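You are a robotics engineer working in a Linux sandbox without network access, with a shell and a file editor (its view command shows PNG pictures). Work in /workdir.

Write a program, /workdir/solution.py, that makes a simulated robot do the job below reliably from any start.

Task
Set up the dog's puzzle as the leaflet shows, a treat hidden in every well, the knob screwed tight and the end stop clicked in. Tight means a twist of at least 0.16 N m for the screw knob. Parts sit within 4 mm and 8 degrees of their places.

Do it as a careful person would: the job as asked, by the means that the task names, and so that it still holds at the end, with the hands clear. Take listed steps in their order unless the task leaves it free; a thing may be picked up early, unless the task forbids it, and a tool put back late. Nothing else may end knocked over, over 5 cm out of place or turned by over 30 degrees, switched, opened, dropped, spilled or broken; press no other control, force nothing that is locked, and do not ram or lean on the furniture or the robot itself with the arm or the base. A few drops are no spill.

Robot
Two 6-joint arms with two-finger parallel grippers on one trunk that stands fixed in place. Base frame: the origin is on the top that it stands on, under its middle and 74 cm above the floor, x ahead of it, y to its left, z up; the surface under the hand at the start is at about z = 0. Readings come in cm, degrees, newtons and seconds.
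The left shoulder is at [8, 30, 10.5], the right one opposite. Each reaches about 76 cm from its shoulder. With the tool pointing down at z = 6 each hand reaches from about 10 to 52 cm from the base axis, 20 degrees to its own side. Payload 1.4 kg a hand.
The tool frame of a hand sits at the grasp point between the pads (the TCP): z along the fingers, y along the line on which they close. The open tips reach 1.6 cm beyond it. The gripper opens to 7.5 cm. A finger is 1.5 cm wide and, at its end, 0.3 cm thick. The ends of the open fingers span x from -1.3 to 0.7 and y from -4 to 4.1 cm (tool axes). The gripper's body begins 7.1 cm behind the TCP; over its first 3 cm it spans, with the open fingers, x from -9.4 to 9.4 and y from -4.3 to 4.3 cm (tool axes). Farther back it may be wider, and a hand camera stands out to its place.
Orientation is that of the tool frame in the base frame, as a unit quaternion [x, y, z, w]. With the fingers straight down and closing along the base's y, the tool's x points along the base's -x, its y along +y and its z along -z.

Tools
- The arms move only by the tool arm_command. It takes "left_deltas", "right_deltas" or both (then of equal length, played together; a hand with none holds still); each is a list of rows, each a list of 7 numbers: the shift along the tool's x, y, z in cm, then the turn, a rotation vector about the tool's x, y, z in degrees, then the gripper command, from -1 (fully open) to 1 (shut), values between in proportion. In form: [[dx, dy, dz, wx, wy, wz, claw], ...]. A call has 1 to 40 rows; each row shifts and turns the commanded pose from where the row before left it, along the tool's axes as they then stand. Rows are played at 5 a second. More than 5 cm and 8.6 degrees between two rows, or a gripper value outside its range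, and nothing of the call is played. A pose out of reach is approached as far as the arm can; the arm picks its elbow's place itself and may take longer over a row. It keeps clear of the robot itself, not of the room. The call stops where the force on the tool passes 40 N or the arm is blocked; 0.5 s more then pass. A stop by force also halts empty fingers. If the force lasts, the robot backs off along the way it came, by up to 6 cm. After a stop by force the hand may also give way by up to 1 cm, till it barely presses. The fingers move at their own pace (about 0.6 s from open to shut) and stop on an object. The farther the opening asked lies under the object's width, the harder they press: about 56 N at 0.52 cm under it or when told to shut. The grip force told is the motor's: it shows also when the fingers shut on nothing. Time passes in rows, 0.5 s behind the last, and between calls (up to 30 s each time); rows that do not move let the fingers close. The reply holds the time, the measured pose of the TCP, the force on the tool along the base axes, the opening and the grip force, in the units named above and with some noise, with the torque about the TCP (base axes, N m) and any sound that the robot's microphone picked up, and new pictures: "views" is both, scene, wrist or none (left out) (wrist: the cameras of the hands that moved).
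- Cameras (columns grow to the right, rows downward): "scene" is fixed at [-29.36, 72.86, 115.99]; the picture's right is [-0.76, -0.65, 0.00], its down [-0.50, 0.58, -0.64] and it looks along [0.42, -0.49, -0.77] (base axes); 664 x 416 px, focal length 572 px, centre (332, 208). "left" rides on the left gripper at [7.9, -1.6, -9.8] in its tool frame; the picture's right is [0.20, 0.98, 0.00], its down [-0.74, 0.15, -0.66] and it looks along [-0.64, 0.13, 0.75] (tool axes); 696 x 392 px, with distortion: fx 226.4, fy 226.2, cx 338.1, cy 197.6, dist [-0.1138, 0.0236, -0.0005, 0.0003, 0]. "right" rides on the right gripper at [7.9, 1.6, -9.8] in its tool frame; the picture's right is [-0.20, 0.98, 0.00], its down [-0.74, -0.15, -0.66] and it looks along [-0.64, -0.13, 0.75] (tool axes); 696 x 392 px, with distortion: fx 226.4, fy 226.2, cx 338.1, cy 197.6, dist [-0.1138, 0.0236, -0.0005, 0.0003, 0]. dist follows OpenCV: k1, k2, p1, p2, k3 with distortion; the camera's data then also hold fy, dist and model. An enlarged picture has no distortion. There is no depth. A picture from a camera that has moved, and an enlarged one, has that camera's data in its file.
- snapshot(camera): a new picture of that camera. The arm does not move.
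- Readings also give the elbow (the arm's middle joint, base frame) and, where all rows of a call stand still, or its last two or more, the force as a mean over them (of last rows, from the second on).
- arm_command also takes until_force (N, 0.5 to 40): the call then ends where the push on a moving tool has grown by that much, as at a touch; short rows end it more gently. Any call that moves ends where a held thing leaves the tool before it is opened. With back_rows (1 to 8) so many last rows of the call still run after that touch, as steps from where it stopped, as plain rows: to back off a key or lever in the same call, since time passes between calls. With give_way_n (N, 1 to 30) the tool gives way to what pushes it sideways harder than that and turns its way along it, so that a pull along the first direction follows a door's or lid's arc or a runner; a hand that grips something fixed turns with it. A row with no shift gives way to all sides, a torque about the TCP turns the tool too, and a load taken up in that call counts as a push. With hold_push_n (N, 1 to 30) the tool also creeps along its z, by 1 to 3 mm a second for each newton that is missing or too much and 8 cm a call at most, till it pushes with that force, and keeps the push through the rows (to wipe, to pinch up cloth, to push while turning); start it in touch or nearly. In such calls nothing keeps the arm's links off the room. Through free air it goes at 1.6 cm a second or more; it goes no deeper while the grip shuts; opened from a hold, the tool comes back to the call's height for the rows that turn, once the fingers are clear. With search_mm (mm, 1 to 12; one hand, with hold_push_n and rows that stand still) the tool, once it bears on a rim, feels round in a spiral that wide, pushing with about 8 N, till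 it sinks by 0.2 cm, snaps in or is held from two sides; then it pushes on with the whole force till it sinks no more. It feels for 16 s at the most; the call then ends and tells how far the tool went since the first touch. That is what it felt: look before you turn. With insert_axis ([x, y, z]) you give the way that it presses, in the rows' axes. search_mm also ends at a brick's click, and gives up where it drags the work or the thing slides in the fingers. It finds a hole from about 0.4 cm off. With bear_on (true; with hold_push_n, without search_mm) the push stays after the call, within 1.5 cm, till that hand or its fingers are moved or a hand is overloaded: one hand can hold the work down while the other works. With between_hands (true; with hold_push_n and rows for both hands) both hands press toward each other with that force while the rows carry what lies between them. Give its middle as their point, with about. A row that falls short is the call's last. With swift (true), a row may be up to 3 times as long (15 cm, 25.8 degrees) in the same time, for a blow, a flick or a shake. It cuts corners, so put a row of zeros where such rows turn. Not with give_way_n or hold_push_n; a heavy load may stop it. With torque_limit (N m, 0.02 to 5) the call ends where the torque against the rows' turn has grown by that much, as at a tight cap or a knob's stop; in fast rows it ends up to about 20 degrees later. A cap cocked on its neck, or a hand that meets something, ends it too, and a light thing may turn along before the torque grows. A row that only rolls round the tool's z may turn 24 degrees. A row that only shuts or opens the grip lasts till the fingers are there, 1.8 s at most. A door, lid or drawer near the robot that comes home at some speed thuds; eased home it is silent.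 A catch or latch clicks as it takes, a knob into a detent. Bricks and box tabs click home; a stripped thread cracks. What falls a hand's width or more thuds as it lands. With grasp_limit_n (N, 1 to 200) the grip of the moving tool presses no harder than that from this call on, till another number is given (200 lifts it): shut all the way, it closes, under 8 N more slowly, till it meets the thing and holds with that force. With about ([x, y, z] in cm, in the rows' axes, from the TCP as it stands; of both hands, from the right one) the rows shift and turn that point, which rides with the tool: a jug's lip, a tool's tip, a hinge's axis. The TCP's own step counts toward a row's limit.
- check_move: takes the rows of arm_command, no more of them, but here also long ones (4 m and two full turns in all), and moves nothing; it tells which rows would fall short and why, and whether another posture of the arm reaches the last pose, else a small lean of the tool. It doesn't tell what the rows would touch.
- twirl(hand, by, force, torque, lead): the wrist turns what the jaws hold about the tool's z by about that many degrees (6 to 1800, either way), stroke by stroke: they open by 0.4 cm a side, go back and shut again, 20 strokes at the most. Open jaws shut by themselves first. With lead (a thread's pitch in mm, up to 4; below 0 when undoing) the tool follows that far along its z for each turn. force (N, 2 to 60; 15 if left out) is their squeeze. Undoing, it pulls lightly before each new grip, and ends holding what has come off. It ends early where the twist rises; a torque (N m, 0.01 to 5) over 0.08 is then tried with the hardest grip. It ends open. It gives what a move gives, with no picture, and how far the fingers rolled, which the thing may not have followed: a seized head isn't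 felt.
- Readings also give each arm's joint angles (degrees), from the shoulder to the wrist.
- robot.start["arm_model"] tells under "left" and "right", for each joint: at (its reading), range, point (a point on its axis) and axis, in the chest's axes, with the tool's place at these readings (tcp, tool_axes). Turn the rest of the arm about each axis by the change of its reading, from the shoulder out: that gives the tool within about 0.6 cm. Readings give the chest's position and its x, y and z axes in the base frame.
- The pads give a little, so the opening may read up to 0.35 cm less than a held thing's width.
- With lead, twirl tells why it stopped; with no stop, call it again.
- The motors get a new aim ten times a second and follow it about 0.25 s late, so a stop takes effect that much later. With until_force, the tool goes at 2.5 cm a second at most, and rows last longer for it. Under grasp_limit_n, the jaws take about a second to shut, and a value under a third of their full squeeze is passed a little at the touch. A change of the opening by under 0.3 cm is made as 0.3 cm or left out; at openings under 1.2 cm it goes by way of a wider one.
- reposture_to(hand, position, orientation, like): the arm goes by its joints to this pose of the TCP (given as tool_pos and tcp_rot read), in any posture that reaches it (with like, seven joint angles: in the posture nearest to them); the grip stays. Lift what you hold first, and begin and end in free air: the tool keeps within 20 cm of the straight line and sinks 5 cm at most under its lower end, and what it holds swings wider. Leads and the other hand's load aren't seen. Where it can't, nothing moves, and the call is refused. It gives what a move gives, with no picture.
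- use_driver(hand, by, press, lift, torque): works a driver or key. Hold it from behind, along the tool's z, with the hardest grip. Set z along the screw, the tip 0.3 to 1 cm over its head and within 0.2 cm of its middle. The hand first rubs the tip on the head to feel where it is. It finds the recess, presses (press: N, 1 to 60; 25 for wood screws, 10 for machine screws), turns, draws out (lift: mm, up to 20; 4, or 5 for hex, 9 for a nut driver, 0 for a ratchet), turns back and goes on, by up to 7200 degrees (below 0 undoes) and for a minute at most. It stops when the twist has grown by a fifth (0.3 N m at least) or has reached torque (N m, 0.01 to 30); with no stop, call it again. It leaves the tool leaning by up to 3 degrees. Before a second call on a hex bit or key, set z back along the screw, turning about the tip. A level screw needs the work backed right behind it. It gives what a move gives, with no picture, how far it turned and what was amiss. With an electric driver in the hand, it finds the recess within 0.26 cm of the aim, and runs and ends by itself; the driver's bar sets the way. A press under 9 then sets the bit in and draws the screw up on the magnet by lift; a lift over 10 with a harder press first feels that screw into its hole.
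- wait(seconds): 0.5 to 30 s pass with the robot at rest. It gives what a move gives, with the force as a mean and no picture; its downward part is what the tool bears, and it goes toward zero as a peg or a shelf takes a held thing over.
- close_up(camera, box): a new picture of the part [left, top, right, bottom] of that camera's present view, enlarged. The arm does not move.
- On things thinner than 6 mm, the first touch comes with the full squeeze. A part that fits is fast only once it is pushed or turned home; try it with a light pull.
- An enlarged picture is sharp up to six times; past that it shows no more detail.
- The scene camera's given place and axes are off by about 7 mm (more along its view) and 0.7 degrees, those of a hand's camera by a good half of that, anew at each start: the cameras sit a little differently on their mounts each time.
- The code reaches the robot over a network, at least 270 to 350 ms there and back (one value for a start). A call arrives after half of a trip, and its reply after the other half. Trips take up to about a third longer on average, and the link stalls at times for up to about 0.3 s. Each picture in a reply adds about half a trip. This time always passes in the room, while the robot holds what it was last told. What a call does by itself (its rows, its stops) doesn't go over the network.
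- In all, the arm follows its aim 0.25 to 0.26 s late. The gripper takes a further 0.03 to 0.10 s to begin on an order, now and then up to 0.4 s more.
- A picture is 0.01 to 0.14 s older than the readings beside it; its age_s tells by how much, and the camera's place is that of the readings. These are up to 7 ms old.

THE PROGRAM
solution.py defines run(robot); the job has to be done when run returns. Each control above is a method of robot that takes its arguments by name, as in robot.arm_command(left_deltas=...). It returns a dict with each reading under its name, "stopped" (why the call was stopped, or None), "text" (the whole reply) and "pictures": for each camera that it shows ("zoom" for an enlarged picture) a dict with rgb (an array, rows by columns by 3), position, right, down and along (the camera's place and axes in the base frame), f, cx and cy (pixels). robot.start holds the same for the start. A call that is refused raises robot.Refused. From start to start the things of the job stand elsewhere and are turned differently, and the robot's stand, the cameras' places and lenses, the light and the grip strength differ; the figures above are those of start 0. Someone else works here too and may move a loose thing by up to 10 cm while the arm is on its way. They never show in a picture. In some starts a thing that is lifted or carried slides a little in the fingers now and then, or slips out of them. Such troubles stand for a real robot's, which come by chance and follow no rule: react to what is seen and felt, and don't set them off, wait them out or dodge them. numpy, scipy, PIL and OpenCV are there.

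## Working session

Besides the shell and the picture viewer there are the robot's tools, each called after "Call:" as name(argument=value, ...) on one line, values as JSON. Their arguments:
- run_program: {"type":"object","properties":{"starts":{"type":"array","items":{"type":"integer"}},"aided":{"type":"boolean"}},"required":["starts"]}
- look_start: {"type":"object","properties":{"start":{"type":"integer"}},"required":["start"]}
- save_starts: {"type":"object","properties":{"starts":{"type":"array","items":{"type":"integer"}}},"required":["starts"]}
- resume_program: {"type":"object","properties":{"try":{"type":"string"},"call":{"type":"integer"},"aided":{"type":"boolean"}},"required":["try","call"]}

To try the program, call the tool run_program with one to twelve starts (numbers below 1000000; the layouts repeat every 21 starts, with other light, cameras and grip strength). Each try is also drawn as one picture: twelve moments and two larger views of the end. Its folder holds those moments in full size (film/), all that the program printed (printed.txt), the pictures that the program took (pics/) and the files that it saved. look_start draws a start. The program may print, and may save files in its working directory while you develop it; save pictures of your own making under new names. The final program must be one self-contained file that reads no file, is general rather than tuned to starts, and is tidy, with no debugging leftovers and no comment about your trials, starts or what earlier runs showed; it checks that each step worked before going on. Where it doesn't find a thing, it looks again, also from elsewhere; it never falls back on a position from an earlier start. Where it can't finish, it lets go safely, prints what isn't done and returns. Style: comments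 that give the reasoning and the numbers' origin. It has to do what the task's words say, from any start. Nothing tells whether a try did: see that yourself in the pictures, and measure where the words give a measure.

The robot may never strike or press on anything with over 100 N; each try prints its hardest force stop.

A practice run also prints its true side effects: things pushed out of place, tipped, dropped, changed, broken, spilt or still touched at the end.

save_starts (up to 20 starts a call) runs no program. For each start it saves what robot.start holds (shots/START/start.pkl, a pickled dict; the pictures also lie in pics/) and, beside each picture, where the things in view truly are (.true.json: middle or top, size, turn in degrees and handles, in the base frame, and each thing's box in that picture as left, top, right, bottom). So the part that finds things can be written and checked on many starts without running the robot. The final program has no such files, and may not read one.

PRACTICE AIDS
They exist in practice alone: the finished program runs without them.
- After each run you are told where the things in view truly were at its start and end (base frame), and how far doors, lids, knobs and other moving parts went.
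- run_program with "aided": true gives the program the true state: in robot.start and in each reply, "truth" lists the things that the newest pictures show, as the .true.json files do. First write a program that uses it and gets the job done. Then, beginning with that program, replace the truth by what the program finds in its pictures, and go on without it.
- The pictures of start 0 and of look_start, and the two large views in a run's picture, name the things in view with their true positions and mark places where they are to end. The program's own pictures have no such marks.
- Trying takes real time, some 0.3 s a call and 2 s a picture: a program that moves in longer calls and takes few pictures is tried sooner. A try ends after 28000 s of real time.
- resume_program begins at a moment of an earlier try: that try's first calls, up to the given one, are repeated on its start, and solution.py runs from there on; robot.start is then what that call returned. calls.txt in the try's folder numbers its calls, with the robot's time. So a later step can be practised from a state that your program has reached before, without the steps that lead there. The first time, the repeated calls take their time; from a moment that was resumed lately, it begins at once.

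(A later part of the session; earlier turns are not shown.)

```bash
cd /workdir && cat src/g_job.py
```

```text
# ---------------------------------------------------------------------------
# The job: look round, then fetch, fit and check each part in the leaflet's order.
# ---------------------------------------------------------------------------

class Setback(Exception):
    """A step went wrong in a way that a fresh look and another try may put right."""


def likeliest_offset(misses, weights):
    """Where to try for a hole next, given the offsets at which the part has caught. A hole lies
    about 0.1 cm from where it is seen and takes a part from 0.13 cm off; the arm hits a spot to
    about 0.08 cm. `weights` tell how much each axis matters."""
    spots = block(np.linspace(-0.4, 0.4, 21), np.linspace(-0.4, 0.4, 21), [0])[:, :2]
    belief = (1 + (norm(spots) / 0.15) ** 2) ** -2.5
    for miss in misses:
        belief *= 1 - 0.9 * np.exp(-(norm((spots - miss) * weights) / 0.13) ** 4)
    return spots[np.argmax(np.exp(-(norm(spots[:, None] - spots) / 0.13) ** 2) @ belief)]


class Job:
    def __init__(self, robot):
        self.robot = robot
        self.world = World()
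        self.arms = [Arm(robot, name, self.world.calibration) for name in ('left', 'right')]
        self.planner = Planner(self.world, self.arms)
        self.done = {}     # each finished goal's thing
        self.hint = None   # where the part at hand was last known to be
        self.caught = []   # parts that the board holds, so that they must not be lifted
        self.target = np.eye(4)   # the tool's pose at the end of the last travel

    # Moving

    def follow(self, arm, postures, **options):
        if postures is None:
            raise Setback('there is no way for the arm')
        stopped = arm.follow(postures, **options)
        if arm.held:
            self.hint = self.held_pose(arm)[:2, 3]
        if stopped:
            raise Setback(stopped)

    def go(self, arm, q, **options):
        """Travel to a posture, with the other arm out of the way."""
        self.park(self.arms[arm is self.arms[0]])
        self.planner.active = arm
        if q is None:
            raise Setback("the arm doesn't reach that far")
        self.target = arm.tool(q)
        self.follow(arm, self.planner.route(arm, q), **options)

    def park(self, arm):
        q = self.planner.tucked(arm, -90 * arm.link.sign)
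        if np.abs(arm.q - q).max() > 5:
            self.follow(arm, self.planner.route(arm, q))

    def align(self, arm, T, within):
        """Go straight to a tool pose, and correct what the joints' friction leaves."""
        for _ in range(4):
            self.follow(arm, arm.line(T))
            if norm((arm.tool() - T)[:2, 3]) < within:
                break

    def rise(self, arm, height):
        """Go straight up till all of the hand and its load are at this height."""
        self.follow(arm, self.planner.raised(arm, arm.q, height)[1:], rest=2)

    # Looking round

    def wanted(self):
        return list({goal.part for goal in GOALS if goal not in self.done})

    def sweep(self, arm, turn):
        """Pictures all round the arm's foot and farther out, with the hand drawn in and high."""
        views = []
        stances = [(azimuth, 26, 15, 25) for azimuth in (0, 45, 90)]
        stances += [(azimuth, 20, 11, -8) for azimuth in (100, 45, -5, -50)] + [(-45, 26, 15, 25)]
        for azimuth, reach, height, lean in stances:
            azimuth = -arm.link.sign * (azimuth + turn)
            T = upright(arm.link.base * [1, 1, 0] + rz(azimuth) @ [reach, 0, height], azimuth, lean)
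            self.follow(arm, between(arm.q, arm.link.joints(T), 6), rest=2, views='wrist')
            views.append(arm.view(arm.reply['pictures'][arm.name]))
        self.follow(arm, between(arm.q, self.planner.tucked(arm, -90 * arm.link.sign), 6))
        return views

    def look_round(self):
        world = self.world
        for turn in (0, 15):
            views = [view for arm in self.arms for view in self.sweep(arm, turn)]
            views.sort(key=lambda view: -(view.maps['wood'][:250] * view.free[:250]).sum())
            if any(world.search_board(view, 2.0) for view in views):
                break
        else:
            raise Setback("the board isn't to be seen")
        views.sort(key=lambda view: -view.sees(apply(world.board, world.FEATURES.point)).sum())
        for view in views:
            world.see_board(view.arm.locate(view))
        for view in views:
            world.notice(view.arm.locate(view), self.wanted())

    def calibrate(self, arm):
        """Look at the board from the postures at which the arm's errors are least known."""
        world, calibration = self.world, self.world.calibration
        heights, features, postures = world.heights(), apply(world.board, world.FEATURES.point[::4]), []
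        for x, y, roll, lean in itertools.product(range(-30, 31, 6), (-6, 4), (-70, 0, 70), (0, 20)):
            spot = apply(world.board, [x, y, 12.5])
            T = upright(spot, bearing(spot - arm.link.base) + roll, lean)
            if self.planner.cost(arm, T, arm.gap, heights, 1) < 4:
                seen = apply(inv(T @ arm.mount), features)
                if (arm.lens.shows(arm.lens.pixels(seen)) & ~covered(seen, arm.lens.blocked)).mean() > 0.35:
                    postures.append(arm.solve(T))

        def doubt(q):
            H = calibration.board_seen(arm, q, arm.sense)[1]
            return np.linalg.slogdet(H @ calibration.P @ H.T + spread(0.03, 0.03, 0.03, 0.1, 0.1, 0.1))[1]

        for _ in range(min(4, len(postures))):
            self.look_from(arm, postures.pop(int(np.argmax([doubt(q) for q in postures]))))

    def look(self, arm):
        """A picture from where the hand is, for the board's place and the loose parts'."""
        view = arm.view()
        if self.world.see_board(view) is False and self.world.search_board(view, 0.5):
            self.world.see_board(view)
        if not arm.held:
            self.world.notice(view, self.wanted())
        return view

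    def look_from(self, arm, q):
        """Look from a posture, if there is one and a way to it."""
        if q is None or self.planner.route(arm, q) is None:
            return False
        self.go(arm, q, rest=2)
        self.look(arm)
        return True

    def begin(self):
        for arm in self.arms:
            arm.lens.blocked = arm.view(self.robot.start['pictures'][arm.name]).blocked
            arm.find_fingers(arm.view(self.robot.start['pictures'][arm.name]))
        self.look_round()
        for arm in self.arms:
            self.calibrate(arm)

    def search(self, part):
        """The things that are surely this part. Until there is one, a hand looks from close by:
        where the part last was, where something like it or its perch showed, then everywhere."""
        world, visited = self.world, []
        while True:
            things = world.likeliest(part)
            sure = [thing for thing in things if thing.quality > (0.6 if thing.distance < 30 else 0.72)]
            if sure:
                return sure
            spots = ([] if self.hint is None else [self.hint]) + [thing.middle[:2] for thing in things]
            spots += world.perches(part)
            raster = block(range(4, 50, 14), range(-56, 57, 16), [0])[:, :2]
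            spots += sorted(raster, key=lambda spot: norm(spot - (spots + [[30, 0]])[0]))
            spot = next((spot for spot in spots if all(norm(spot - old) > 4 for old in visited)), None)
            if spot is None:
                raise Setback("it isn't to be seen")
            visited.append(spot)
            self.look_from(*self.planner.viewpoint(spot))

    # Fetching

    def examine(self, arm, thing):
        """Measure a loose thing from just above it."""
        world, part = self.world, thing.part
        self.look(arm)
        near = [other for other in world.likeliest(part) if norm(other.middle - thing.middle) < 1 + part.radius]
        if not near:
            raise Setback("it isn't where it was")
        thing = near[0]
        view = arm.close_up(apply(thing.pose, part.corners))
        rest = inv(thing.footing) @ thing.pose
        A, tilt = adjoint(inv(rest)), 4 if thing.fallen else 0.2
        prior = A @ spread(0.3, 0.3, 0.5, tilt, 0.2, 10 if part.period or thing.fallen else 0.1) @ A.T
        turns = (0, 90) if part in SLIDES.values() else (0,)
        fit = max((measure(view, part, thing.pose @ pose(rz(turn)), prior) for turn in turns), key=lambda f: f.share)
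        if fit.share < 0.6 or fit.count < 20:
            world.loose.remove(thing)
            world.mistaken.append(thing)
            raise Setback("it isn't what it seemed")
        # The floor that it lies on fixes its height better than its size in the picture does.
        P = view.pose @ fit.T
        level = pose(rz(yaw_of(thing.pose if thing.fallen else P)), (P @ inv(rest))[:3, 3])
        above = min((level[2, 3] - z for _, z in world.floors(part, level[:3, 3])), key=abs)
        prior = A @ spread(1, 1, 0.08 if abs(above) < 0.35 else 0.5, tilt, 0.01, 10) @ A.T
        thing.pose = blend(view, fit, shift(z=-above) @ level @ rest, prior)[0]
        thing.quality, thing.distance = 1.0, 0.0
        return thing

    def fetch(self, goal):
        """Take up the part for a goal. Returns the plan by which it was taken."""
        part, planner = goal.part, self.planner
        things, placing = self.search(part), planner.goal_costs(goal)
        thing = things[0]
        if part is TREAT:
            thing = min(things, key=lambda thing: min((planner.pick_costs(thing) + placing).min(), 50)
                        - 10 * thing.quality)
        for looks in range(5):
            self.hint = thing.middle[:2]
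            plan = planner.plan(thing, placing)
            if plan.cost == np.inf:
                thing.quality, thing.distance = 0.55, 99   # worth another look
                raise Setback('no hand can take it to its place')
            arm, T = plan.arm, thing.pose @ plan.grasp
            above = shift(z=rise_over(thing, T)) @ T
            step = to_step(inv(arm.tool()) @ above)
            if looks and norm(step[:3]) < 1.5 and norm(step[3:]) < 15:
                break
            arm.claw = arm.claw_for(plan.width + SLACK)
            self.go(arm, arm.solve(above if looks else shift(z=0.8) @ above), rest=2)
            thing = self.examine(arm, thing)
        else:
            raise Setback("it won't stay put")
        self.grasp(thing, plan)
        self.follow(arm, arm.line(above, 1.0))
        return plan

    def grasp(self, thing, plan):
        arm, part, T = plan.arm, thing.part, thing.pose @ plan.grasp
        if arm.gap < plan.width + SLACK - 0.4:
            arm.grip(plan.width + SLACK)
        self.align(arm, shift(z=rise_over(thing, T) - 1.2) @ T, 0.12)
        for _ in range(3):
            self.follow(arm, arm.line(T, 0.7))
            if arm.tool()[2, 3] < T[2, 3] + 0.25:
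                break
        arm.grip(0, part.squeeze)
        if thing in self.world.loose:
            self.world.loose.remove(thing)
        if abs(arm.gap - plan.width) > 0.45:
            raise Setback("it isn't between the fingers")
        # The pads have turned it to their flats and drawn it to their middle.
        H = inv(arm.tool()) @ thing.pose
        if part.flats:
            H = H @ pose(rz(yaw_of(inv(H) @ inv(plan.grasp))))
        arm.held = Thing(part, shift(y=-H[1, 3]) @ H)

    # Holding

    def held_pose(self, arm):
        return arm.tool() @ arm.held.pose

    def tool_for(self, arm, P, foot):
        """The tool's pose that puts the held part over the pose P with its foot at this height."""
        return shift(z=foot - P[2, 3]) @ P @ inv(arm.held.pose)

    def check_hold(self, arm, place):
        """Measure how the part lies in the fingers, and the board round its place, in one close-up."""
        part, now = arm.held.part, self.held_pose(arm)
        around = apply(self.world.board @ place, ring(max(part.radius, 3.5), 0))
        view = arm.close_up(np.vstack([apply(now, part.corners), around]))
        self.world.see_board(view)
        tool = view.pose @ inv(view.mount)
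        now = tool @ arm.held.pose
        # Between the pads it can only slide along them and swing about the closing line.
        A = adjoint(inv(arm.held.pose) @ shift(z=0.9))
        twist = spread(0, 0, 0, 0, 0, 2 if part.period else 0.1)
        firm = A @ spread(0.1, 0.04, 0.08, 0.3, 0.5, 0.3) @ A.T + twist
        slipped = A @ spread(0.4, 0.05, 0.4, 0.5, 7, 0.5) @ A.T + twist
        fit = measure(view, part, now, slipped, arm.gap)
        if fit.share < 0.5 or fit.count < 15:
            raise Setback("it doesn't show in the fingers")
        likely, surprise = blend(view, fit, now, firm)
        arm.held.pose = inv(tool) @ (likely if surprise < 16 else blend(view, fit, now, slipped)[0])
        return view

    def release(self, arm):
        """Let go and draw the fingers clear; the thing as it was left."""
        # The push is taken off first, or the hand would drop as the fingers open.
        arm.follow([arm.q], free=False)
        thing = Thing(arm.held.part, self.held_pose(arm))
        arm.grip(arm.gap + (0.5 if thing.part is TREAT else 1.0))
        arm.held = None
        self.rise(arm, max(thing.pose[2, 3] + thing.part.height + 1.5, 6))
        return thing

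    def set_down(self, arm, P):
        self.go(arm, arm.solve(self.tool_for(arm, P, P[2, 3] + 1.5), 1), rest=2)
        self.check_hold(arm, inv(self.world.board) @ P)
        self.align(arm, self.tool_for(arm, P, P[2, 3] + 0.8), 0.3)
        self.sink(arm, P, P[2, 3] - 0.2)
        self.world.loose.append(self.release(arm))

    def put_aside(self, arm):
        """Set the held part down on a bare spot of the table, tilted if the hand holds it so."""
        self.rise(arm, 5.8)
        thing = Thing(arm.held.part, self.held_pose(arm))
        R = (inv(thing.footing) @ thing.pose)[:3, :3] if thing.fallen else np.eye(3)
        for spot in self.planner.free_spots(thing, [arm]):
            cost, P = self.planner.resting_place(arm, thing, inv(arm.held.pose), arm.gap + 1, R, [spot])
            if cost < np.inf:
                return self.set_down(arm, P)
        raise Setback('there is no room to put it down')

    def sink(self, arm, P, foot):
        """Lower the held part over the pose P toward a height; the height that its foot reaches.
        The arm gives about 1 cm to 8 N, so whatever is in the way is only pressed lightly."""
        self.follow(arm, arm.line(self.tool_for(arm, P, foot), 0.3), free=False)
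        return self.held_pose(arm)[2, 3]

    # Fitting

    def pass_rim(self, arm, P, rim, misses, press):
        """Get the held part's foot past a rim. The holes have no chamfer, so where it catches it is
        lifted and tried a little to the side. `misses` gathers those tries, in the board's axes."""
        axes = self.world.board[:2, :2]
        weights = [0.2, 1] if arm.held.part in SLIDES.values() else [1, 1]
        for _ in range(5):
            Q = shift(*axes @ likeliest_offset(misses, weights)) @ P
            self.align(arm, self.tool_for(arm, Q, rim + 0.35), 0.05)
            # Caught, it seems to sink by up to 0.25 cm, as the arm flexes.
            if self.sink(arm, Q, rim - 0.6 - max(press, 0.3)) < rim - 0.38:
                return Q
            misses.append((self.held_pose(arm) - P)[:2, 3] @ axes)
        return None

    def small_hole(self, arm, views):
        """Where the disc's small hole is in the board's frame: the disc may have turned."""
        disc = next(thing for thing in self.world.placed if thing.part is DISC)
        for view, turn in zip(views, (15, 1.5)):
            view.blocked = view.blocked + arm.held.pieces(inv(view.mount))
            P, prior = self.world.board @ disc.pose, spread(0.05, 0.05, 0.05, 0.2, 0.2, turn)
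            fit = measure(view, DISC, P, prior)
            if fit.share > 0.5:
                disc.pose = inv(self.world.board) @ blend(view, fit, P, prior)[0]
        return apply(disc.pose, [*SMALL_HOLE, 0])[:2]

    def enter(self, arm, goal):
        """Bring the held part past all its rims. Returns its pose there."""
        world, part = self.world, goal.part
        turn, cost = self.planner.best_turn(arm, *self.planner.stations(goal), part.period)
        if cost == np.inf:
            raise Setback("this grasp can't reach its place")
        entry, misses = goal.entry @ turn, {rim: [] for rim in goal.rims}
        self.go(arm, arm.solve(self.tool_for(arm, world.board @ entry, goal.hover), 1), rest=2)
        for _ in range(4):
            views = [self.look(arm), self.check_hold(arm, entry)]
            P = world.board @ (shift(*self.small_hole(arm, views) - PEG_HOLE) if part is PEG else np.eye(4)) @ entry
            for rim in goal.rims:
                if part is PEG and rim == TOP:
                    # In the disc's hole, it turns the disc along with it.
                    P = world.board @ entry
                Q = self.pass_rim(arm, P, rim, misses[rim], goal.press if rim == TOP else 0)
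                if Q is None:
                    break
            else:
                # Half of what the hole has pushed it aside is taken over, so that it doesn't bind.
                return shift(*(self.held_pose(arm) - Q)[:2, 3] / 2) @ Q
            self.follow(arm, arm.line(shift(z=goal.hover - self.held_pose(arm)[2, 3]) @ arm.tool(), 1.0), rest=2)
        raise Setback("it won't go in")

    def click_in(self, arm, goal, P):
        """Press the end stop in, harder each time, until its click is heard."""
        for force in (20, 30, 36):
            # The rows lead deep enough for the arm's give; the force ends them.
            postures = arm.line(self.tool_for(arm, P, goal.foot - force / 6), 0.25)
            if postures:
                arm.follow(postures, free=False, until_force=force)
            if 'snap' in arm.heard or 'click' in arm.heard:
                self.caught.append(goal.part)
                return
        raise Setback("it doesn't click")

    def screw(self, arm, P):
        """Turn the knob down its thread stroke by stroke, until a fresh grip can't turn it further."""
        heights, foot = self.world.heights(), self.held_pose(arm)[2, 3]
        grasp = grasp_pose(KNOB, yaw_of(inv(arm.held.pose) @ pose(ry(180))), 0)

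        def tool(turn, foot):
            return self.tool_for(arm, P @ pose(rz(turn)), max(foot, SHOULDER))

        def last_flat(way):
            turn = 0
            while abs(turn) < 216 and self.planner.cost(arm, tool(turn + way, 0), 4, heights, 2, 1.5) < np.inf:
                turn += way
            return turn

        back, end = last_flat(36), last_flat(-36)
        if back == end:
            raise Setback("the wrist can't turn it")
        self.caught.append(KNOB)
        turn, total, resisted = 0, 0, False
        # The thread takes 0.8 cm, or about six turns; the last of them are made slowly.
        while total < 12 * 360:
            arc = np.arange(turn, end - 1, -7.2 if total < 4 * 360 else -3.6)[1:]
            postures = [arm.solve(tool(a, foot + (a - turn) / 360 * PITCH - 0.08), 0.5) for a in arc]
            postures = [q for q in postures if q is not None]
            # 0.25 N m beyond the friction leaves a margin over the 0.16 N m that count as tight.
            stopped = postures and arm.follow(postures, free=False, torque_limit=0.25)
            middle = (turn + end) / 2
            reached = middle + wrap(yaw_of(inv(P) @ self.held_pose(arm)) - middle)
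            total += turn - reached
            foot += (reached - turn) / 360 * PITCH
            self.trace_stroke(arm, stopped, total, foot)
            if stopped and resisted and turn - reached < 20:
                return
            resisted = bool(stopped)
            arm.grip(KNOB.width + 1.0)
            arm.held.pose = inv(grasp)
            turn = reached + 36 * ((back - reached + 2) // 36)
            way_back = between(np.array([reached]), np.array([turn]), 7.5)
            self.follow(arm, [q for a in way_back if (q := arm.solve(tool(a[0], foot + 0.05), 0.5)) is not None])
            self.align(arm, tool(turn, foot), 0.08)
            arm.grip(0, 15)
        raise Setback("it doesn't get tight")

    def trace_stroke(self, *a):
        pass

    def fit(self, arm, goal):
        """Put the held part in its place and let go."""
        part, arm.heard = goal.part, ''
        P = self.enter(arm, goal)
        if part is END_STOP:
            self.click_in(arm, goal, P)
        elif part is KNOB:
            self.screw(arm, P)
        else:
            self.sink(arm, P, goal.foot - goal.press)
        if part in SLIDES.values():
            self.caught.append(part)
        self.release(arm)

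    def push_home(self, goal, beyond):
        """Run a slide up the channel, to the closed end or to the slide before it. Gripped, it would
        jam under the lips at a degree's tilt, so the shut fingers only push its knob; they start
        behind the mouth and end `beyond` its place, which the arm's give takes up."""
        world, start, end = self.world, CHANNEL_MOUTH + 1.2, goal.spot[0] - beyond
        world.placed = list(self.done.values())
        arm, T = self.planner.pusher(goal.part, start, end)
        if arm is None:
            raise Setback('no hand can push it')

        def tool(x, rise=0.0):
            return world.board @ shift(x, CHANNEL_Y, TOP + rise) @ T

        world.placed.append(Thing(goal.part, goal.entry))
        arm.claw = arm.claw_for(0)
        self.go(arm, arm.solve(tool(start, 2.8), 1), rest=2)
        self.look(arm)
        self.align(arm, tool(start), 0.15)
        self.follow(arm, arm.line(tool(end), 0.5), rest=3, free=False)
        self.follow(arm, arm.line(tool(goal.spot[0] + 1.2), 0.7))
        self.rise(arm, 8)
        arm.grip(5)
        self.hint = arm.tool()[:2, 3]

    # Checking

    def shows_seated(self, goal):
        """Does a close-up from where the hand is show a goal's part in its place?"""
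        world, part = self.world, goal.part
        view = self.planner.active.close_up(apply(world.board @ goal.pose, np.vstack([part.corners, ring(3.5, 0)])))
        world.see_board(view)
        view.sunk = partial(world.sunk, view)
        P = world.board @ goal.pose
        play = 0.3 if part is TREAT else 0.15
        prior = spread(play, play, 0.15, 1.5, 1.5, {0: 0.1, KNOB.period: 12}.get(part.period, 20 * play))
        fit = measure(view, part, P, prior)
        if fit.count < 8 or fit.share < 0.45:
            return False
        miss = np.abs(to_step(inv(P) @ blend(view, fit, P, prior)[0]))
        # The end stop's flange only passes slides that are within 0.15 cm of their places.
        allowed = [0.18 if part in SLIDES.values() else 0.5, 0.5, 0.3, 6, 6, 180 if part is KNOB else 8]
        self.trace_seat(view, goal, fit, miss)
        # A well leaves the fingers no room to set a treat straighter.
        return part is TREAT or bool((miss < allowed).all())

    def trace_seat(self, *a):
        pass

    def is_seated(self, goal):
        """Is a goal's part in its place? A no has to be borne out from another viewpoint."""
        spot = apply(self.world.board, goal.pose[:3, 3])[:2]
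        if self.hint is None or norm(self.hint - spot) > 6:
            return False
        self.world.placed = [*self.done.values(), Thing(goal.part, goal.pose)]
        self.look(self.planner.active)
        return self.shows_seated(goal) or self.look_from(*self.planner.viewpoint(spot)) and self.shows_seated(goal)

    # The whole

    def recover(self):
        """After a setback: put down what is still held, and get the hand clear."""
        arm = self.planner.active
        if arm.held and arm.gap > 1 and arm.held.part not in self.caught:
            self.put_aside(arm)
        else:
            arm.follow([arm.q], free=False)
            arm.held = None
            arm.grip(max(arm.gap, 2.5) + 1)
            self.rise(arm, 6)

    def advance(self, goal, attempt):
        """Do what is next to be done for a goal whose part isn't in its place."""
        if goal.part not in self.caught:
            self.world.placed = list(self.done.values())
            plan = self.fetch(goal)
            if plan.halfway is not None:
                return self.set_down(plan.arm, plan.halfway)
            self.fit(plan.arm, goal)
        if goal.part in SLIDES.values():
            self.push_home(goal, min(1 + 0.5 * attempt, 2))

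    def finish(self, goal):
        """Bring a goal's part to its place, starting over from wherever a setback leaves it."""
        self.hint, trouble, self.planner.shunned = None, None, []
        for attempt in range(12):
            try:
                if trouble:
                    self.recover()
                    trouble = None
                if self.is_seated(goal):
                    self.done[goal] = self.world.placed[-1]
                    return
                self.advance(goal, attempt)
            except (Setback, self.robot.Refused) as setback:
                trouble = setback
                self.planner.shunned.append(self.target)
                if goal.part is KNOB and KNOB in self.caught:
                    break   # it may look seated without being tight
        raise Setback(f'{goal.name}: {trouble or "it is not seen in its place"}')

    def withdraw(self):
        """Put down whatever is held and fold both arms away."""
        if self.planner.active.held:
            self.recover()
        for arm in self.arms:
            self.park(arm)


def run(robot):
    job = Job(robot)
    try:
        job.begin()
        for goal in GOALS:
            job.finish(goal)
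    except (Setback, robot.Refused) as setback:
        print(f'Stopped at {setback}.')
    try:
        job.withdraw()
    except (Setback, robot.Refused) as setback:
        print(f'The hands are not folded away: {setback}.')
    undone = [goal.name for goal in GOALS if goal not in job.done]
    print(f'Not done: {", ".join(undone)}.' if undone else 'The puzzle is set up.')
```

```bash
cd /workdir && cat src/a_geom.py src/b_parts.py
```

```text
import itertools
from dataclasses import dataclass, replace
from functools import cache, cached_property, partial

import cv2
import numpy as np
from scipy.spatial import ConvexHull
from scipy.spatial.transform import Rotation


# ---------------------------------------------------------------------------
# Geometry. Lengths are cm, angles degrees, poses 4 x 4 matrices.
# ---------------------------------------------------------------------------

def rx(a):
    c, s = np.cos(np.radians(a)), np.sin(np.radians(a))
    return np.array([[1, 0, 0], [0, c, -s], [0, s, c]])


def ry(a):
    c, s = np.cos(np.radians(a)), np.sin(np.radians(a))
    return np.array([[c, 0, s], [0, 1, 0], [-s, 0, c]])


def rz(a):
    c, s = np.cos(np.radians(a)), np.sin(np.radians(a))
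    return np.array([[c, -s, 0], [s, c, 0], [0, 0, 1]])


def pose(R=None, p=(0, 0, 0)):
    T = np.eye(4)
    T[:3, 3] = p
    if R is not None:
        T[:3, :3] = R
    return T


def shift(x=0.0, y=0.0, z=0.0):
    return pose(None, (x, y, z))


def inv(T):
    return pose(T[:3, :3].T, -T[:3, :3].T @ T[:3, 3])


def apply(T, points):
    return np.asarray(points, float) @ T[:3, :3].T + T[:3, 3]


def from_step(x):
    """The pose of a step [shift, rotation vector], as in a row of arm_command."""
    return pose(cv2.Rodrigues(np.radians(np.asarray(x[3:6], float)))[0], x[:3])


def to_step(T):
    return np.r_[T[:3, 3], Rotation.from_matrix(T[:3, :3]).as_rotvec(degrees=True)]


def adjoint(T):
    """Carries a small step made in the frame T into the frame that T is given in."""
    R, (x, y, z) = T[:3, :3], np.radians(T[:3, 3])
    return np.block([[R, np.array([[0, -z, y], [z, 0, -x], [-y, x, 0]]) @ R],
                     [np.zeros((3, 3)), R]])


def spread(*sigmas):
    return np.diag(np.square(np.array(sigmas, float)))


def norm(v):
    return np.linalg.norm(v, axis=-1)


def unit(v):
    return v / np.maximum(norm(v), 1e-9)[..., None]


def wrap(angle, period=360.0):
    return (angle + period / 2) % period - period / 2


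def bearing(v):
    return np.degrees(np.arctan2(v[1], v[0]))


def yaw_of(T):
    return bearing(T[:2, 0])


def lean_of(T):
    return np.degrees(np.arccos(np.clip(T[2, 2], -1, 1)))


def ring(radius, z, centre=(0, 0), n=48):
    a = np.arange(n) * 2 * np.pi / n
    return np.c_[centre[0] + radius * np.cos(a), centre[1] + radius * np.sin(a), np.full(n, z)]


def turned(*profile, centre=(0, 0), n=48):
    """The corners of a convex turned piece, from its (radius, height) pairs."""
    return np.vstack([ring(r, z, centre, n) for r, z in profile])


def block(xs, ys, zs):
    return np.array(list(itertools.product(xs, ys, zs)), float)


def inside(points, piece):
    """Which points lie within a convex piece."""
    planes = ConvexHull(piece).equations
    return (points @ planes[:, :3].T + planes[:, 3]).max(1) < 0


def between(a, b, step):
    """From a to b in even steps of at most `step` in any coordinate, without a itself."""
    n = int(np.abs(b - a).max() / step) + 1
    return [a + (b - a) * (k + 1) / n for k in range(n)]


# ---------------------------------------------------------------------------
# The puzzle's measures, from fitting these shapes to close-ups (good to about 0.03 cm).
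# The board's frame lies on the table under its middle, x toward the channel's open end;
# a part's frame lies under its foot.
# ---------------------------------------------------------------------------

TOP = 3.3
WELL_RADIUS, WELL_FLOOR = 2.09, 1.25
POST = np.array([-9.8, 0.0])
SHOULDER, POST_TIP, PITCH = 6.62, 7.9, 0.125
CHANNEL_Y, RAIL_TOP, LIP_TOP, CHANNEL_MOUTH = -4.7, 4.2, 4.6, 15.6
DISC_WELLS = [POST + 4.7 * rz(a)[:2, 0] for a in (90, 210, 330)]
RING_WELLS = {c: np.array([3.0 + 6.3 * i, 5.2]) for i, c in enumerate(('red', 'green', 'yellow'))}
SLIDE_WELLS = [np.array([4.0, CHANNEL_Y]), np.array([9.45, CHANNEL_Y])]
WELLS = DISC_WELLS + SLIDE_WELLS + list(RING_WELLS.values())
STOP_HOLE = np.array([14.25, CHANNEL_Y])
SMALL_HOLE = 5.5 * rz(30)[:2, 0]
PEG_HOLE = POST + SMALL_HOLE

SLAB = block((-19, 19), (-10, 10), (0, TOP))
FITTINGS = [block((0.4, 1.27), CHANNEL_Y + np.array([-3.4, 3.4]), (TOP, LIP_TOP)),
            turned((0.6, TOP), (0.6, SHOULDER), centre=POST, n=12),
            turned((0.4, SHOULDER), (0.4, POST_TIP), centre=POST, n=12)]
for side in (-1, 1):
    FITTINGS += [block((1.27, 19), CHANNEL_Y + side * np.array([2.58, 3.4]), (TOP, RAIL_TOP)),
                 block((1.27, 12.2), CHANNEL_Y + side * np.array([1.97, 3.4]), (RAIL_TOP, LIP_TOP))]

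RACK_TOP, TRAY_FLOOR, TRAY_RIM = 2.0, 0.4, 0.9


def rod(radius, foot, top, bevel=0.0, centre=(0, 0), n=48):
    """A cylinder whose upper edge is rounded by `bevel`."""
    edge = [(radius - bevel * (1 - np.cos(a)), top - bevel * (1 - np.sin(a)))
            for a in np.linspace(0, np.pi / 2, 4 if bevel else 1)]
    return turned((radius, foot), *edge, centre=centre, n=n)


@dataclass(eq=False)
class Part:
    """A kind of loose part."""

    name: str
    colour: str
    pieces: list          # convex pieces, each as its corners
    width: float          # between the pads
    tips: float           # how far above its foot the fingertips hold it
    squeeze: float        # N
    period: float = 0     # it looks the same after this turn; 0 if it is round
    flats: float = 0      # it can be gripped at every such turn; 0 if at any
    face: float = 0       # the height of its widest flat face, if that shows a sharp edge
    holes: tuple = ()     # radius, height and centre of each hole's upper rim
    perch: tuple = ()     # the colour of what it may lie on other than the table, and its foot's height there
    tumbles: tuple = ()   # the turns about x at which it can lie after a fall
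    rights: float = 0     # let go at this tilt, it falls back on its foot: half of what would tip it
    holds: tuple = ()     # the height and the width of each place where it can be gripped along x

    def __post_init__(self):
        self.corners = np.vstack(self.pieces)
        self.height = self.corners[:, 2].max()
        self.radius = norm(self.corners[:, :2]).max()

    def resting(self, R):
        """Its pose when it is turned by R and touches the plane z = 0."""
        return pose(R, [0, 0, -(self.corners @ R[2]).min()])


# The treat is a biscuit, so it is held with less than the 7 N that dent soft food.
TREAT = Part('treat', 'treat',
             [rod(0.51, 0, 1.35, centre=(x, y), n=20) for x in (-1.185, 1.185) for y in (-0.42, 0.42)]
             + [block((-1.185, 1.185), (-0.55, 0.55), (0, 1.35))],
             width=1.8, tips=0.6, squeeze=4, period=180, flats=180, face=1.35, perch=('white', TRAY_FLOOR),
             tumbles=(90,), rights=27, holds=((0.7, 3.4),))
STOPPERS = {c: Part(c + ' stopper', c,
                    [rod(1.95, 0, 0.6), rod(2.55, 0.62, 1.13), turned((2.3, 1.22), (0.9, 1.73)),
                     rod(0.9, 1.7, 2.73), rod(1.195, 2.73, 3.89, 0.2)],
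                    width=2.4, tips=2.3, squeeze=35, face=1.13,
                    tumbles=(117,), rights=37, holds=((3.2, 2.4), (0.9, 5.1))) for c in RING_WELLS}
SLIDES = {c: Part(c + ' slide', c,
                  [block((-2.67, 2.67), (-2.47, 2.47), (0.02, 0.79)), rod(0.89, 0.79, 3.2, 0.2)],
                  width=1.8, tips=1.3, squeeze=35, period=180, face=0.79,
                  tumbles=(125,), rights=45, holds=((0.4, 5.2),)) for c in ('blue', 'orange')}
END_STOP = Part('end stop', 'white', [rod(0.7, 0, 1.05), rod(2.0, 1.05, 1.93), rod(0.9, 1.93, 3.95, 0.2)],
                width=1.8, tips=2.2, squeeze=45, face=1.93, perch=('wood', RACK_TOP - 1.05),
                tumbles=(39, 120), rights=8, holds=((3.0, 1.8), (1.5, 4.0)))
SPACER = Part('spacer ring', 'white', [rod(1.6, 0, 0.5)], width=3.2, tips=0.08, squeeze=25, face=0.5,
              holes=((0.65, 0.5, (0, 0)),), perch=('wood', RACK_TOP))
DISC = Part('disc', 'teal', [rod(7.58, 0, 1.0, n=96), rod(1.5, 1.0, 2.8)], width=3.0, tips=1.25, squeeze=35,
            period=360, face=1.0, holes=((1.9, 1.0, (0, -4.7)), (0.59, 1.0, SMALL_HOLE), (0.65, 2.8, (0, 0))))
KNOB = Part('screw knob', 'black',
            [np.vstack([turned((1.6, 0), (1.6, 1.73), n=10), turned((0.9, 1.92), (0.1, 2.0), n=10)])],
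            width=3.05, tips=0.35, squeeze=20, period=36, flats=36,
            tumbles=(90,), rights=29, holds=((1.0, 3.1),))
PEG = Part('locking peg', 'purple',
           [rod(0.485, 0, 2.52), np.vstack([ring(0.75, 2.52), rod(0.895, 2.66, 4.6, 0.15)])],
           width=1.8, tips=2.9, squeeze=35, tumbles=(90,), rights=3, holds=((3.6, 1.8),))
PARTS = [TREAT, *STOPPERS.values(), *SLIDES.values(), END_STOP, SPACER, DISC, KNOB, PEG]


@dataclass(eq=False)
class Goal:
    """Where a part belongs, in the board's frame."""

    part: Part
    spot: np.ndarray
    foot: float
    rims: tuple           # heights at which its foot can catch on the way down
    name: str = ''
    press: float = 0.3    # how far past its seat it is led; the arm gives about 1 cm to 8 N

    def __post_init__(self):
        self.name = self.name or self.part.name
        self.pose = shift(*self.spot, self.foot)
        self.hover = max(self.rims[0] + 1.5, LIP_TOP + 0.8)
        # A slide is let into the channel's open end; all else goes straight down.
        self.entry = shift(CHANNEL_MOUTH, CHANNEL_Y, TOP) if self.part in SLIDES.values() else self.pose


# In the leaflet's order. It shows the treats lying along the board.
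# Deep in a well the fingers would meet its rim, so a treat drops the last 0.45 cm.
# The stoppers sit snug in their wells.
GOALS = [Goal(TREAT, well, WELL_FLOOR, (TOP,), f'treat in well {k + 1}', -0.45) for k, well in enumerate(WELLS)]
GOALS += [Goal(STOPPERS[colour], well, TOP - 0.6, (TOP,), press=2.0) for colour, well in RING_WELLS.items()]
GOALS += [Goal(part, well, TOP, (RAIL_TOP,)) for part, well in zip(SLIDES.values(), SLIDE_WELLS)]
GOALS += [Goal(END_STOP, STOP_HOLE, TOP - 1.05, (TOP,)),
          Goal(SPACER, POST, TOP, (POST_TIP, SHOULDER)),
          Goal(DISC, POST, TOP + 0.5, (POST_TIP, SHOULDER)),
          Goal(KNOB, POST, SHOULDER, (POST_TIP,)),
          Goal(PEG, PEG_HOLE, TOP - 1.0, (TOP + 1.5, TOP), press=0.8)]


# ---------------------------------------------------------------------------
# The hand's measures in the tool frame, likewise from pictures.
# ---------------------------------------------------------------------------

TIP, FINGER_FRONT = 1.6, 0.7
# A finger is a wedge. Its sections: z, x of the back edge, and thickness at the front.
FINGER = [(TIP, -0.39, 0.28), (0.6, -1.3, 0.456), (-1.13, -2.88, 0.75), (-5.25, -5.4, 2.45), (-6.1, -5.4, 2.45)]


def fingers(gap):
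    pieces = []
    for side in (-1, 1):
        cuts = [np.array([[back, 0, z], [back, 0.65 * thick, z], [FINGER_FRONT, 0, z], [FINGER_FRONT, thick, z]])
                for z, back, thick in FINGER]
        pieces += [(np.vstack(pair) + [0, gap / 2, 0]) * [1, side, 1] for pair in zip(cuts, cuts[1:])]
    return pieces


def hand_body(gap):
    """The gripper's plate and motor, and the carriages that the fingers ride on."""
    return [block((-9.4, 0.9), (-4.8, 4.8), (-9, -6.9)), turned((3, -9), (3, -16), centre=(-4.4, 0), n=12),
            *(block((-9.6, 0.9), (side * gap / 2, side * (gap / 2 + 2.7)), (-8, -5.9)) for side in (-1, 1))]


# The mast between the arms: a round foot, a joint, and a pole that leans back by 20 degrees.
MAST = [rod(5.4, 0, 4), rod(4.2, 4, 10.5)]
MAST += [np.vstack([ring(2.6, z + 5, (0.5 - 0.33 * (z - 11), 0)), ring(2.6, z + 5, (-15, 0))])
         for z in range(10, 45, 5)]
# The plates under the mast and the arms, each as its middle and half its size.
PLATES = [((0, 0), (5.4, 5.4)), ((4.8, 30), (3.6, 10)), ((4.8, -30), (3.6, 10))]
```

```bash
cd /workdir && cat src/d_arm.py
```

```text
# ---------------------------------------------------------------------------
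# The arms: their kinematics, where they truly are, and how to move them.
# ---------------------------------------------------------------------------

class Linkage:
    """Closed-form kinematics from robot.start['arm_model']. The joints are, alike for both arms:
    swing about z, shoulder, elbow and wrist pitch, wrist yaw, and roll."""

    def __init__(self, start, name):
        model = start['arm_model'][name]
        self.sign = -1 if name == 'left' else 1
        points = np.array(model['point']) + start['chest position']
        q = self.from_readings(model['at'])
        self.base = np.r_[points[0, :2], points[1, 2]]
        local = (points - self.base) @ rz(q[0])
        self.stem = local[1, 0]
        self.upper, self.fore = norm(local[3] - local[1]), norm(local[4] - local[3])
        self.bend = bearing((local[4] - local[3])[::-2]) - q[1] - q[2]
        self.wrist = (local[5] - local[4]) @ ry(q[1:4].sum())[:, 2]
        self.tip = np.zeros(3)
        self.tip = apply(inv(self.tool(q)), np.array(model['tcp']) + start['chest position'])
        ends = np.array([self.from_readings(end) for end in np.array(model['range']).T])
        self.low, self.high = ends.min(0), ends.max(0)

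    def from_readings(self, j):
        return np.array([self.sign * j[0], j[1], j[3], j[4], self.sign * (j[5] - 90), self.sign * j[6]])

    def chain(self, q):
        """The joints' places and axes, and the tool's pose."""
        R = rz(q[0])
        shoulder = self.base + R[:, 0] * self.stem
        elbow = shoulder + R @ ry(q[1])[:, 2] * self.upper
        wrist = elbow + R @ ry(q[1] + q[2] + self.bend)[:, 2] * self.fore
        pitched = R @ ry(q[1] + q[2] + q[3])
        hub = wrist + pitched[:, 2] * self.wrist
        hand = pitched @ rx(q[4]) @ rz(q[5])
        return (np.array([self.base, shoulder, elbow, wrist, hub, hub]),
                np.array([R[:, 2], R[:, 1], R[:, 1], R[:, 1], pitched[:, 0], hand[:, 2]]),
                pose(hand, hub + hand @ self.tip))

    def tool(self, q):
        return self.chain(q)[2]

    def joints(self, T):
        """The elbow-up posture for a tool pose, whatever the joints' limits; None if too far."""
        hub = T[:3, 3] - T[:3, :3] @ self.tip - self.base
        swing = bearing(hub)
        R = rz(swing).T @ T[:3, :3]
        pitch = np.degrees(np.arctan2(R[0, 2], R[2, 2])) % 360
        v = rz(swing).T @ hub - ry(pitch)[:, 2] * self.wrist - [self.stem, 0, 0]
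        c = (v @ v - self.upper ** 2 - self.fore ** 2) / (2 * self.upper * self.fore)
        if abs(c) > 1:
            return None
        fold = np.arccos(c)
        shoulder = bearing(v[::-2]) - bearing([self.upper + self.fore * c, self.fore * np.sin(fold)])
        elbow = np.degrees(fold) - self.bend
        return np.array([swing, shoulder, elbow, pitch - shoulder - elbow,
                         np.degrees(np.arcsin(-R[1, 2])), bearing(R[1, 1::-1])])

    def weight_torques(self, q):
        """N m about each joint, from rough masses (kg) of the links and the hand."""
        places, axes, T = self.chain(q)
        centres = np.array([places[1:3].mean(0), places[2:4].mean(0), places[3:5].mean(0),
                            apply(T, [-3.5, 0, -10])])
        masses = np.array([1.5, 1.0, 0.5, 1.0]) * (np.arange(4) >= np.array([0, 0, 1, 2, 3, 3])[:, None])
        lever = masses @ centres - masses.sum(1)[:, None] * places
        return 0.098 * (lever[:, 0] * axes[:, 1] - lever[:, 1] * axes[:, 0])


class Calibration:
    """A Kalman filter over the board's place and each arm's reading errors.

    An arm's true pose is its read one with: an offset at each joint, flex under the arm's weight,
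    backlash against the last motion, a base that stands a little off, and a local rest that fades
    as the arm moves on. The camera's mount error comes on top. Every view of the board measures
    their sum, and every view of the fingers the mount."""

    OFFSET, FLEX, LASH, BASE, LOCAL, MOUNT = (slice(6 * i, 6 * i + 6) for i in range(6))
    MEAN = np.array([[0, .4, 0, 0, 0, 0], [0, .04, .07, .5, .6, .6], [-.15, -.04, 0, -.02, -.02, -.05],
                     [0] * 6, [0] * 6, [0] * 6]).ravel()
    SIGMA = np.array([[.6, .7, .7, 2, 2, 2], [1e-3, .03, .05, .3, .5, .6], [.04] * 6,
                      [.7, .7, .4, .6, .9, .3], [.03, .03, .03, .07, .07, .07], [.35] * 3 + [.4] * 3]).ravel()

    def __init__(self):
        self.x = np.r_[np.zeros(3), self.MEAN, self.MEAN]
        self.P = spread(1, 1, 1, *self.SIGMA, *self.SIGMA)

    @staticmethod
    def span(arm):
        first = 3 if arm.name == 'left' else 39
        return slice(first, first + 36)

    @property
    def board(self):
        return pose(rz(self.x[2]), [*self.x[:2], 0])

    def reset_board(self, x, y, yaw, sigma):
        self.x[:3] = x, y, yaw
        self.P[:3] = self.P[:, :3] = 0
        self.P[:3, :3] = spread(sigma, sigma, 1.5 * sigma)

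    def fade(self, arm, travel):
        k = np.arange(len(self.x))[self.span(arm)][self.LOCAL]
        keep = np.exp(-travel / 25)
        self.x[k] *= keep
        self.P[k] *= keep
        self.P[:, k] *= keep
        self.P[k, k] += (1 - keep ** 2) * self.SIGMA[self.LOCAL] ** 2

    def chain(self, arm, q, sense):
        x, link = self.x[self.span(arm)], arm.link
        places, axes, T = link.chain(q + x[self.OFFSET] + x[self.FLEX] * link.weight_torques(q)
                                     + x[self.LASH] * sense)
        stand = shift(*link.base) @ from_step(x[self.BASE]) @ shift(*-link.base)
        return apply(stand, places), axes @ stand[:3, :3].T, stand @ T @ from_step(x[self.LOCAL])

    def mount(self, arm):
        return arm.mount @ from_step(self.x[self.span(arm)][self.MOUNT])

    def camera(self, arm, q, sense):
        """The camera's true pose, and its step (in its own frame) for a step of each unknown."""
        places, axes, T = self.chain(arm, q, sense)
        C = T @ self.mount(arm)
        back = adjoint(inv(C))
        turns = back @ np.r_[np.radians(np.cross(places, axes)).T, axes.T]
        H = np.zeros((6, len(self.x)))
        H[:, self.span(arm)] = np.c_[turns, turns * arm.link.weight_torques(q), turns * sense,
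                                     back @ adjoint(shift(*arm.link.base)), back @ adjoint(T), np.eye(6)]
        return C, H

    def board_seen(self, arm, q, sense):
        """The board's pose in the camera's frame, and its steps likewise."""
        C, H = self.camera(arm, q, sense)
        H = -adjoint(inv(self.board) @ C) @ H
        H[:2, :2], H[5, 2] = rz(-self.x[2])[:2, :2], 1
        return inv(C) @ self.board, H

    def fingers_seen(self, arm):
        """The tool's pose in the camera's frame, and its steps likewise."""
        H = np.zeros((6, len(self.x)))
        H[:, self.span(arm)][:, self.MOUNT] = -adjoint(self.mount(arm))
        return inv(self.mount(arm)), H

    def surprise(self, predict, fit):
        """The squared Mahalanobis distance of a fit from what was expected."""
        T, H = predict()
        miss = to_step(inv(T) @ fit.T)
        return miss @ np.linalg.solve(np.eye(6) + fit.information @ H @ self.P @ H.T, fit.information @ miss)

    def update(self, predict, fit):
        """Take in a fit of what `predict` gives; iterated, as the first errors are degrees."""
        x0 = self.x.copy()
        for _ in range(3):
            T, H = predict()
            gain = self.P @ H.T @ np.linalg.solve(np.eye(6) + fit.information @ H @ self.P @ H.T,
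                                                  fit.information)
            self.x = x0 + gain @ (to_step(inv(T) @ fit.T) + H @ (self.x - x0))
        self.P = self.P - gain @ H @ self.P
        self.P = (self.P + self.P.T) / 2


def upright(position, yaw, lean=0.0, toward=None):
    """A tool pose with the fingers down and the camera looking toward the bearing `yaw`;
    `lean` tips the fingers toward the bearing `toward`."""
    toward = yaw if toward is None else toward
    return pose(rz(toward) @ ry(-lean) @ rz(yaw - toward) @ ry(180), position)


class Arm:
    """One arm. `q` is its posture as read and `aim` the posture that it is commanded to."""

    OPEN = 7.5
    # Friction leaves each joint short of its command by about this much (degrees).
    FRICTION = np.array([0.12, 0.48, 0.42, 0.32, 0.26, 0.24])

    def __init__(self, robot, name, calibration):
        self.robot, self.name, self.calibration = robot, name, calibration
        self.link = Linkage(robot.start, name)
        self.q = self.link.joints(self.read_pose(robot.start))
        self.aim, self.doubt = self.q.copy(), 0.5
        self.sense = np.zeros(6)
        self.claw, self.gap = -1.0, self.OPEN
        self.held, self.heard = None, ''
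        self.reply = robot.start
        self.lens = View(robot.start['pictures'][name])
        self.lens.white = self.lens.table_colour()
        self.mounts = []
        self.take(robot.start)

    def read_pose(self, reply):
        return pose(Rotation.from_quat(reply[self.name + '_tcp_rot']).as_matrix(), reply[self.name + '_tool_pos'])

    def take(self, reply):
        """Note a reply's readings."""
        read = self.read_pose(reply)
        q = self.link.joints(read)
        if q is None:
            q = self.link.from_readings(reply[self.name + '_joint angles'])
        moved = q - self.q
        # The gears' play is taken up within about 0.3 degrees.
        self.sense = np.clip(self.sense + np.sign(moved) * np.maximum(np.abs(moved) - 0.05, 0) / 0.15, -1, 1)
        self.calibration.fade(self, np.abs(moved).max())
        self.q, self.reply, self.gap = q, reply, reply[self.name + '_finger_gap']
        self.heard += str(reply.get('heard') or '')
        if self.name in (reply.get('pictures') or {}) and len(self.mounts) < 12:
            self.mounts.append(inv(read) @ View(reply['pictures'][self.name]).told)
            self.mount = self.mounts[0] @ from_step(np.mean([to_step(inv(self.mounts[0]) @ M)
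                                                             for M in self.mounts], 0))
        return moved

    def tool(self, q=None):
        """Where the tool truly is, now or at the readings q."""
        return self.calibration.chain(self, self.q if q is None else q, self.sense)[2]

    def solve(self, T, margin=2.0):
        """The readings at which the tool truly has the pose T; None beyond the joints' limits."""
        want = q = self.link.joints(T)
        for _ in range(2):
            if q is None or (q < self.link.low - 6).any() or (q > self.link.high + 6).any():
                return None
            got = self.link.joints(self.tool(q))
            q = None if got is None else q + want - got
        if q is None or (q < self.link.low + margin).any() or (q > self.link.high - margin).any():
            return None
        return q

    def command(self, rows, **options):
        reply = self.robot.arm_command(**{self.name + '_deltas': rows}, **options)
        return reply, self.take(reply)

    def still(self, count=1):
        return [[0.0] * 6 + [self.claw]] * count

    def lose_aim(self):
        """After a stop the robot takes the measured pose for its command."""
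        self.aim, self.doubt = self.q.copy(), 1.0

    def follow(self, postures, rest=1, free=True, **options):
        """One row for each posture. Each joint is led by its friction, so that it arrives.
        Returns why the arm stopped, or None."""
        rows, aim, last = [], self.aim, self.q
        for q in postures:
            step = q - last
            led = q + self.FRICTION * np.sign(step)
            # A joint that need not move keeps its command, short of what would drag it off.
            kept = np.clip(aim + step, q - 1.3 * self.FRICTION, q + 1.3 * self.FRICTION)
            led = np.where(np.abs(step) > 0.04, led, kept)
            led = np.clip(led, self.link.low + 0.3, self.link.high - 0.3)
            delta = to_step(inv(self.link.tool(aim)) @ self.link.tool(led))
            parts = int(max(norm(delta[:3]) / 4.7, norm(delta[3:]) / 8.2)) + 1
            for k in range(parts):
                a, b = (self.link.tool(aim + (led - aim) * j / parts) for j in (k, k + 1))
                rows.append([*map(float, to_step(inv(a) @ b)), self.claw])
            aim, last = led, q
        rows += self.still(rest)
        views = options.pop('views', None)
        before = self.q
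        for first in range(0, len(rows), 40):
            extra = {'views': views} if views and first + 40 >= len(rows) else {}
            reply, _ = self.command(rows[first:first + 40], **options, **extra)
            if reply['stopped']:
                self.lose_aim()
                return reply['stopped']
        self.aim = aim
        if len(postures) > 1:
            ending = postures[-1] - postures[max(len(postures) - 3, 0)]
            self.sense = np.where(np.abs(ending) > 0.5, np.sign(ending), self.sense)
        if free:
            # Where a joint was driven, it rests one friction short of the true command.
            driven = np.abs(aim - last) > 0.9 * self.FRICTION
            driven &= np.abs(last - before) > 0.04
            self.aim = aim + driven * self.doubt * (self.q - last)
            self.doubt = max(0.6 * self.doubt, 0.6)
        return None

    def line(self, T, step=2.0):
        """Postures along the straight way to the true pose T; None if it leaves the arm's reach."""
        start = self.tool()
        delta = to_step(inv(start) @ T)
        n = int(max(norm(delta[:3]) / step, norm(delta[3:]) / 5)) + 1
        postures = [self.solve(start @ from_step(delta * (k + 1) / n), 0.8) for k in range(n)]
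        return None if any(q is None for q in postures) else postures

    def grip(self, gap, force=None):
        self.claw = self.claw_for(gap)
        for _ in range(3):
            if not self.command(self.still(2), **({'grasp_limit_n': force} if force else {}))[0]['stopped']:
                break
            self.lose_aim()   # a stop halts the fingers too

    def claw_for(self, gap):
        return float(np.clip(1 - 2 * gap / self.OPEN, -1, 1))

    def view(self, picture=None):
        """A picture of the hand's camera; a new one if none is given."""
        picture = picture or self.robot.snapshot(camera=self.name)['pictures'][self.name]
        view = View(picture, self.lens.white)
        view.arm, view.sense, view.gap = self, self.sense, self.gap
        view.q = self.link.joints(view.told @ inv(self.mount))
        return self.locate(view)

    def locate(self, view):
        """Give a view the camera's true pose, as well as it is known by now."""
        view.mount = self.calibration.mount(self)
        view.pose = self.calibration.camera(self, view.q, view.sense)[0]
        view.blocked = [apply(inv(view.mount), piece) for piece in fingers(view.gap) + hand_body(view.gap)]
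        return view

    def close_up(self, points, pad=12):
        """An enlarged picture of these points; past six times it would show no more."""
        uv = self.lens.pixels(apply(inv(self.tool() @ self.calibration.mount(self)), points))
        size = self.lens.size
        half = size / 2 * np.clip(((np.ptp(uv, axis=0) + 2 * pad) / size).max(), 1 / 6, 0.9)
        middle = np.clip((uv.min(0) + uv.max(0)) / 2, half, size - 1 - half)
        box = [int(round(v)) for v in (*middle - half, *middle + half)]
        return self.view(self.robot.close_up(camera=self.name, box=box)['pictures']['zoom'])

    def find_fingers(self, view):
        """Learn how the camera sits on its mount from the outline of the fingers."""
        def edges_of(T):
            edges = outline(fingers(view.gap), T, 'dark', 0.1)
            return edges[edges.point[:, 2] > -4]

        T, H = self.calibration.fingers_seen(self)
        prior = H @ self.calibration.P @ H.T + spread(*[0.03] * 6)
        fit = fit_pose(view, edges_of, T, prior, coarse_pose(view, edges_of, T, prior))
        if fit.share > 0.6:
            # The wedge is only modelled to about 0.03 cm and 0.4 degrees.
            doubt = spread(0.03, 0.02, 0.03, 0.4, 0.4, 0.4)
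            fit.information = np.linalg.solve(np.eye(6) + fit.information @ doubt, fit.information)
            self.calibration.update(lambda: self.calibration.fingers_seen(self), fit)
        return fit.share > 0.6

    def skin(self, q, gap):
        """Points on the fingers, on the rest of the hand, and on the wrist and forearm."""
        places, axes, T = self.calibration.chain(self, q, self.sense)
        tips, body = hand_skin(round(gap, 1), round(self.mount[1, 3], 1))
        # The wrist's yaw motor sticks out 10.5 cm ahead; it and the forearm are 7 cm thick.
        spine = np.array(between(places[4] + 9 * axes[4], places[4], 2) + between(places[3], places[2], 3))
        links = (spine[:, None] + 3.5 * np.array([axes[3], -axes[3], [0, 0, -1]])).reshape(-1, 3)
        nose = places[4] + 10.5 * axes[4] + 3.5 * np.array([axes[3], -axes[3], T[:3, 2]])
        return apply(T, tips), apply(T, body), np.vstack([links, nose])


@cache
def hand_skin(gap, camera_y):
    def lines(corners, step):
        return [p for a, b in itertools.combinations(corners, 2) for p in [a] + between(a, b, step)]

    def thinned(points, step):
        points = np.array(points)
        return points[np.unique(np.round(points / step), axis=0, return_index=True)[1]]

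    tips = [p for piece in fingers(gap) for p in lines(piece, 0.4)]
    # The camera is a 2.4 cm cube on a stalk that comes from the wrist.
    camera = np.array([8.6, camera_y, -10.7])
    body = [p for piece in hand_body(gap) for p in lines(piece, 1.0)]
    body += lines(camera + block(*[(-1.5, 1.5)] * 3), 1.0) + between(camera, np.array([-1.0, 0, -15]), 1.0)
    return np.vstack([thinned(tips, 0.5), *fingers(gap)]), thinned(body, 1.4)
```

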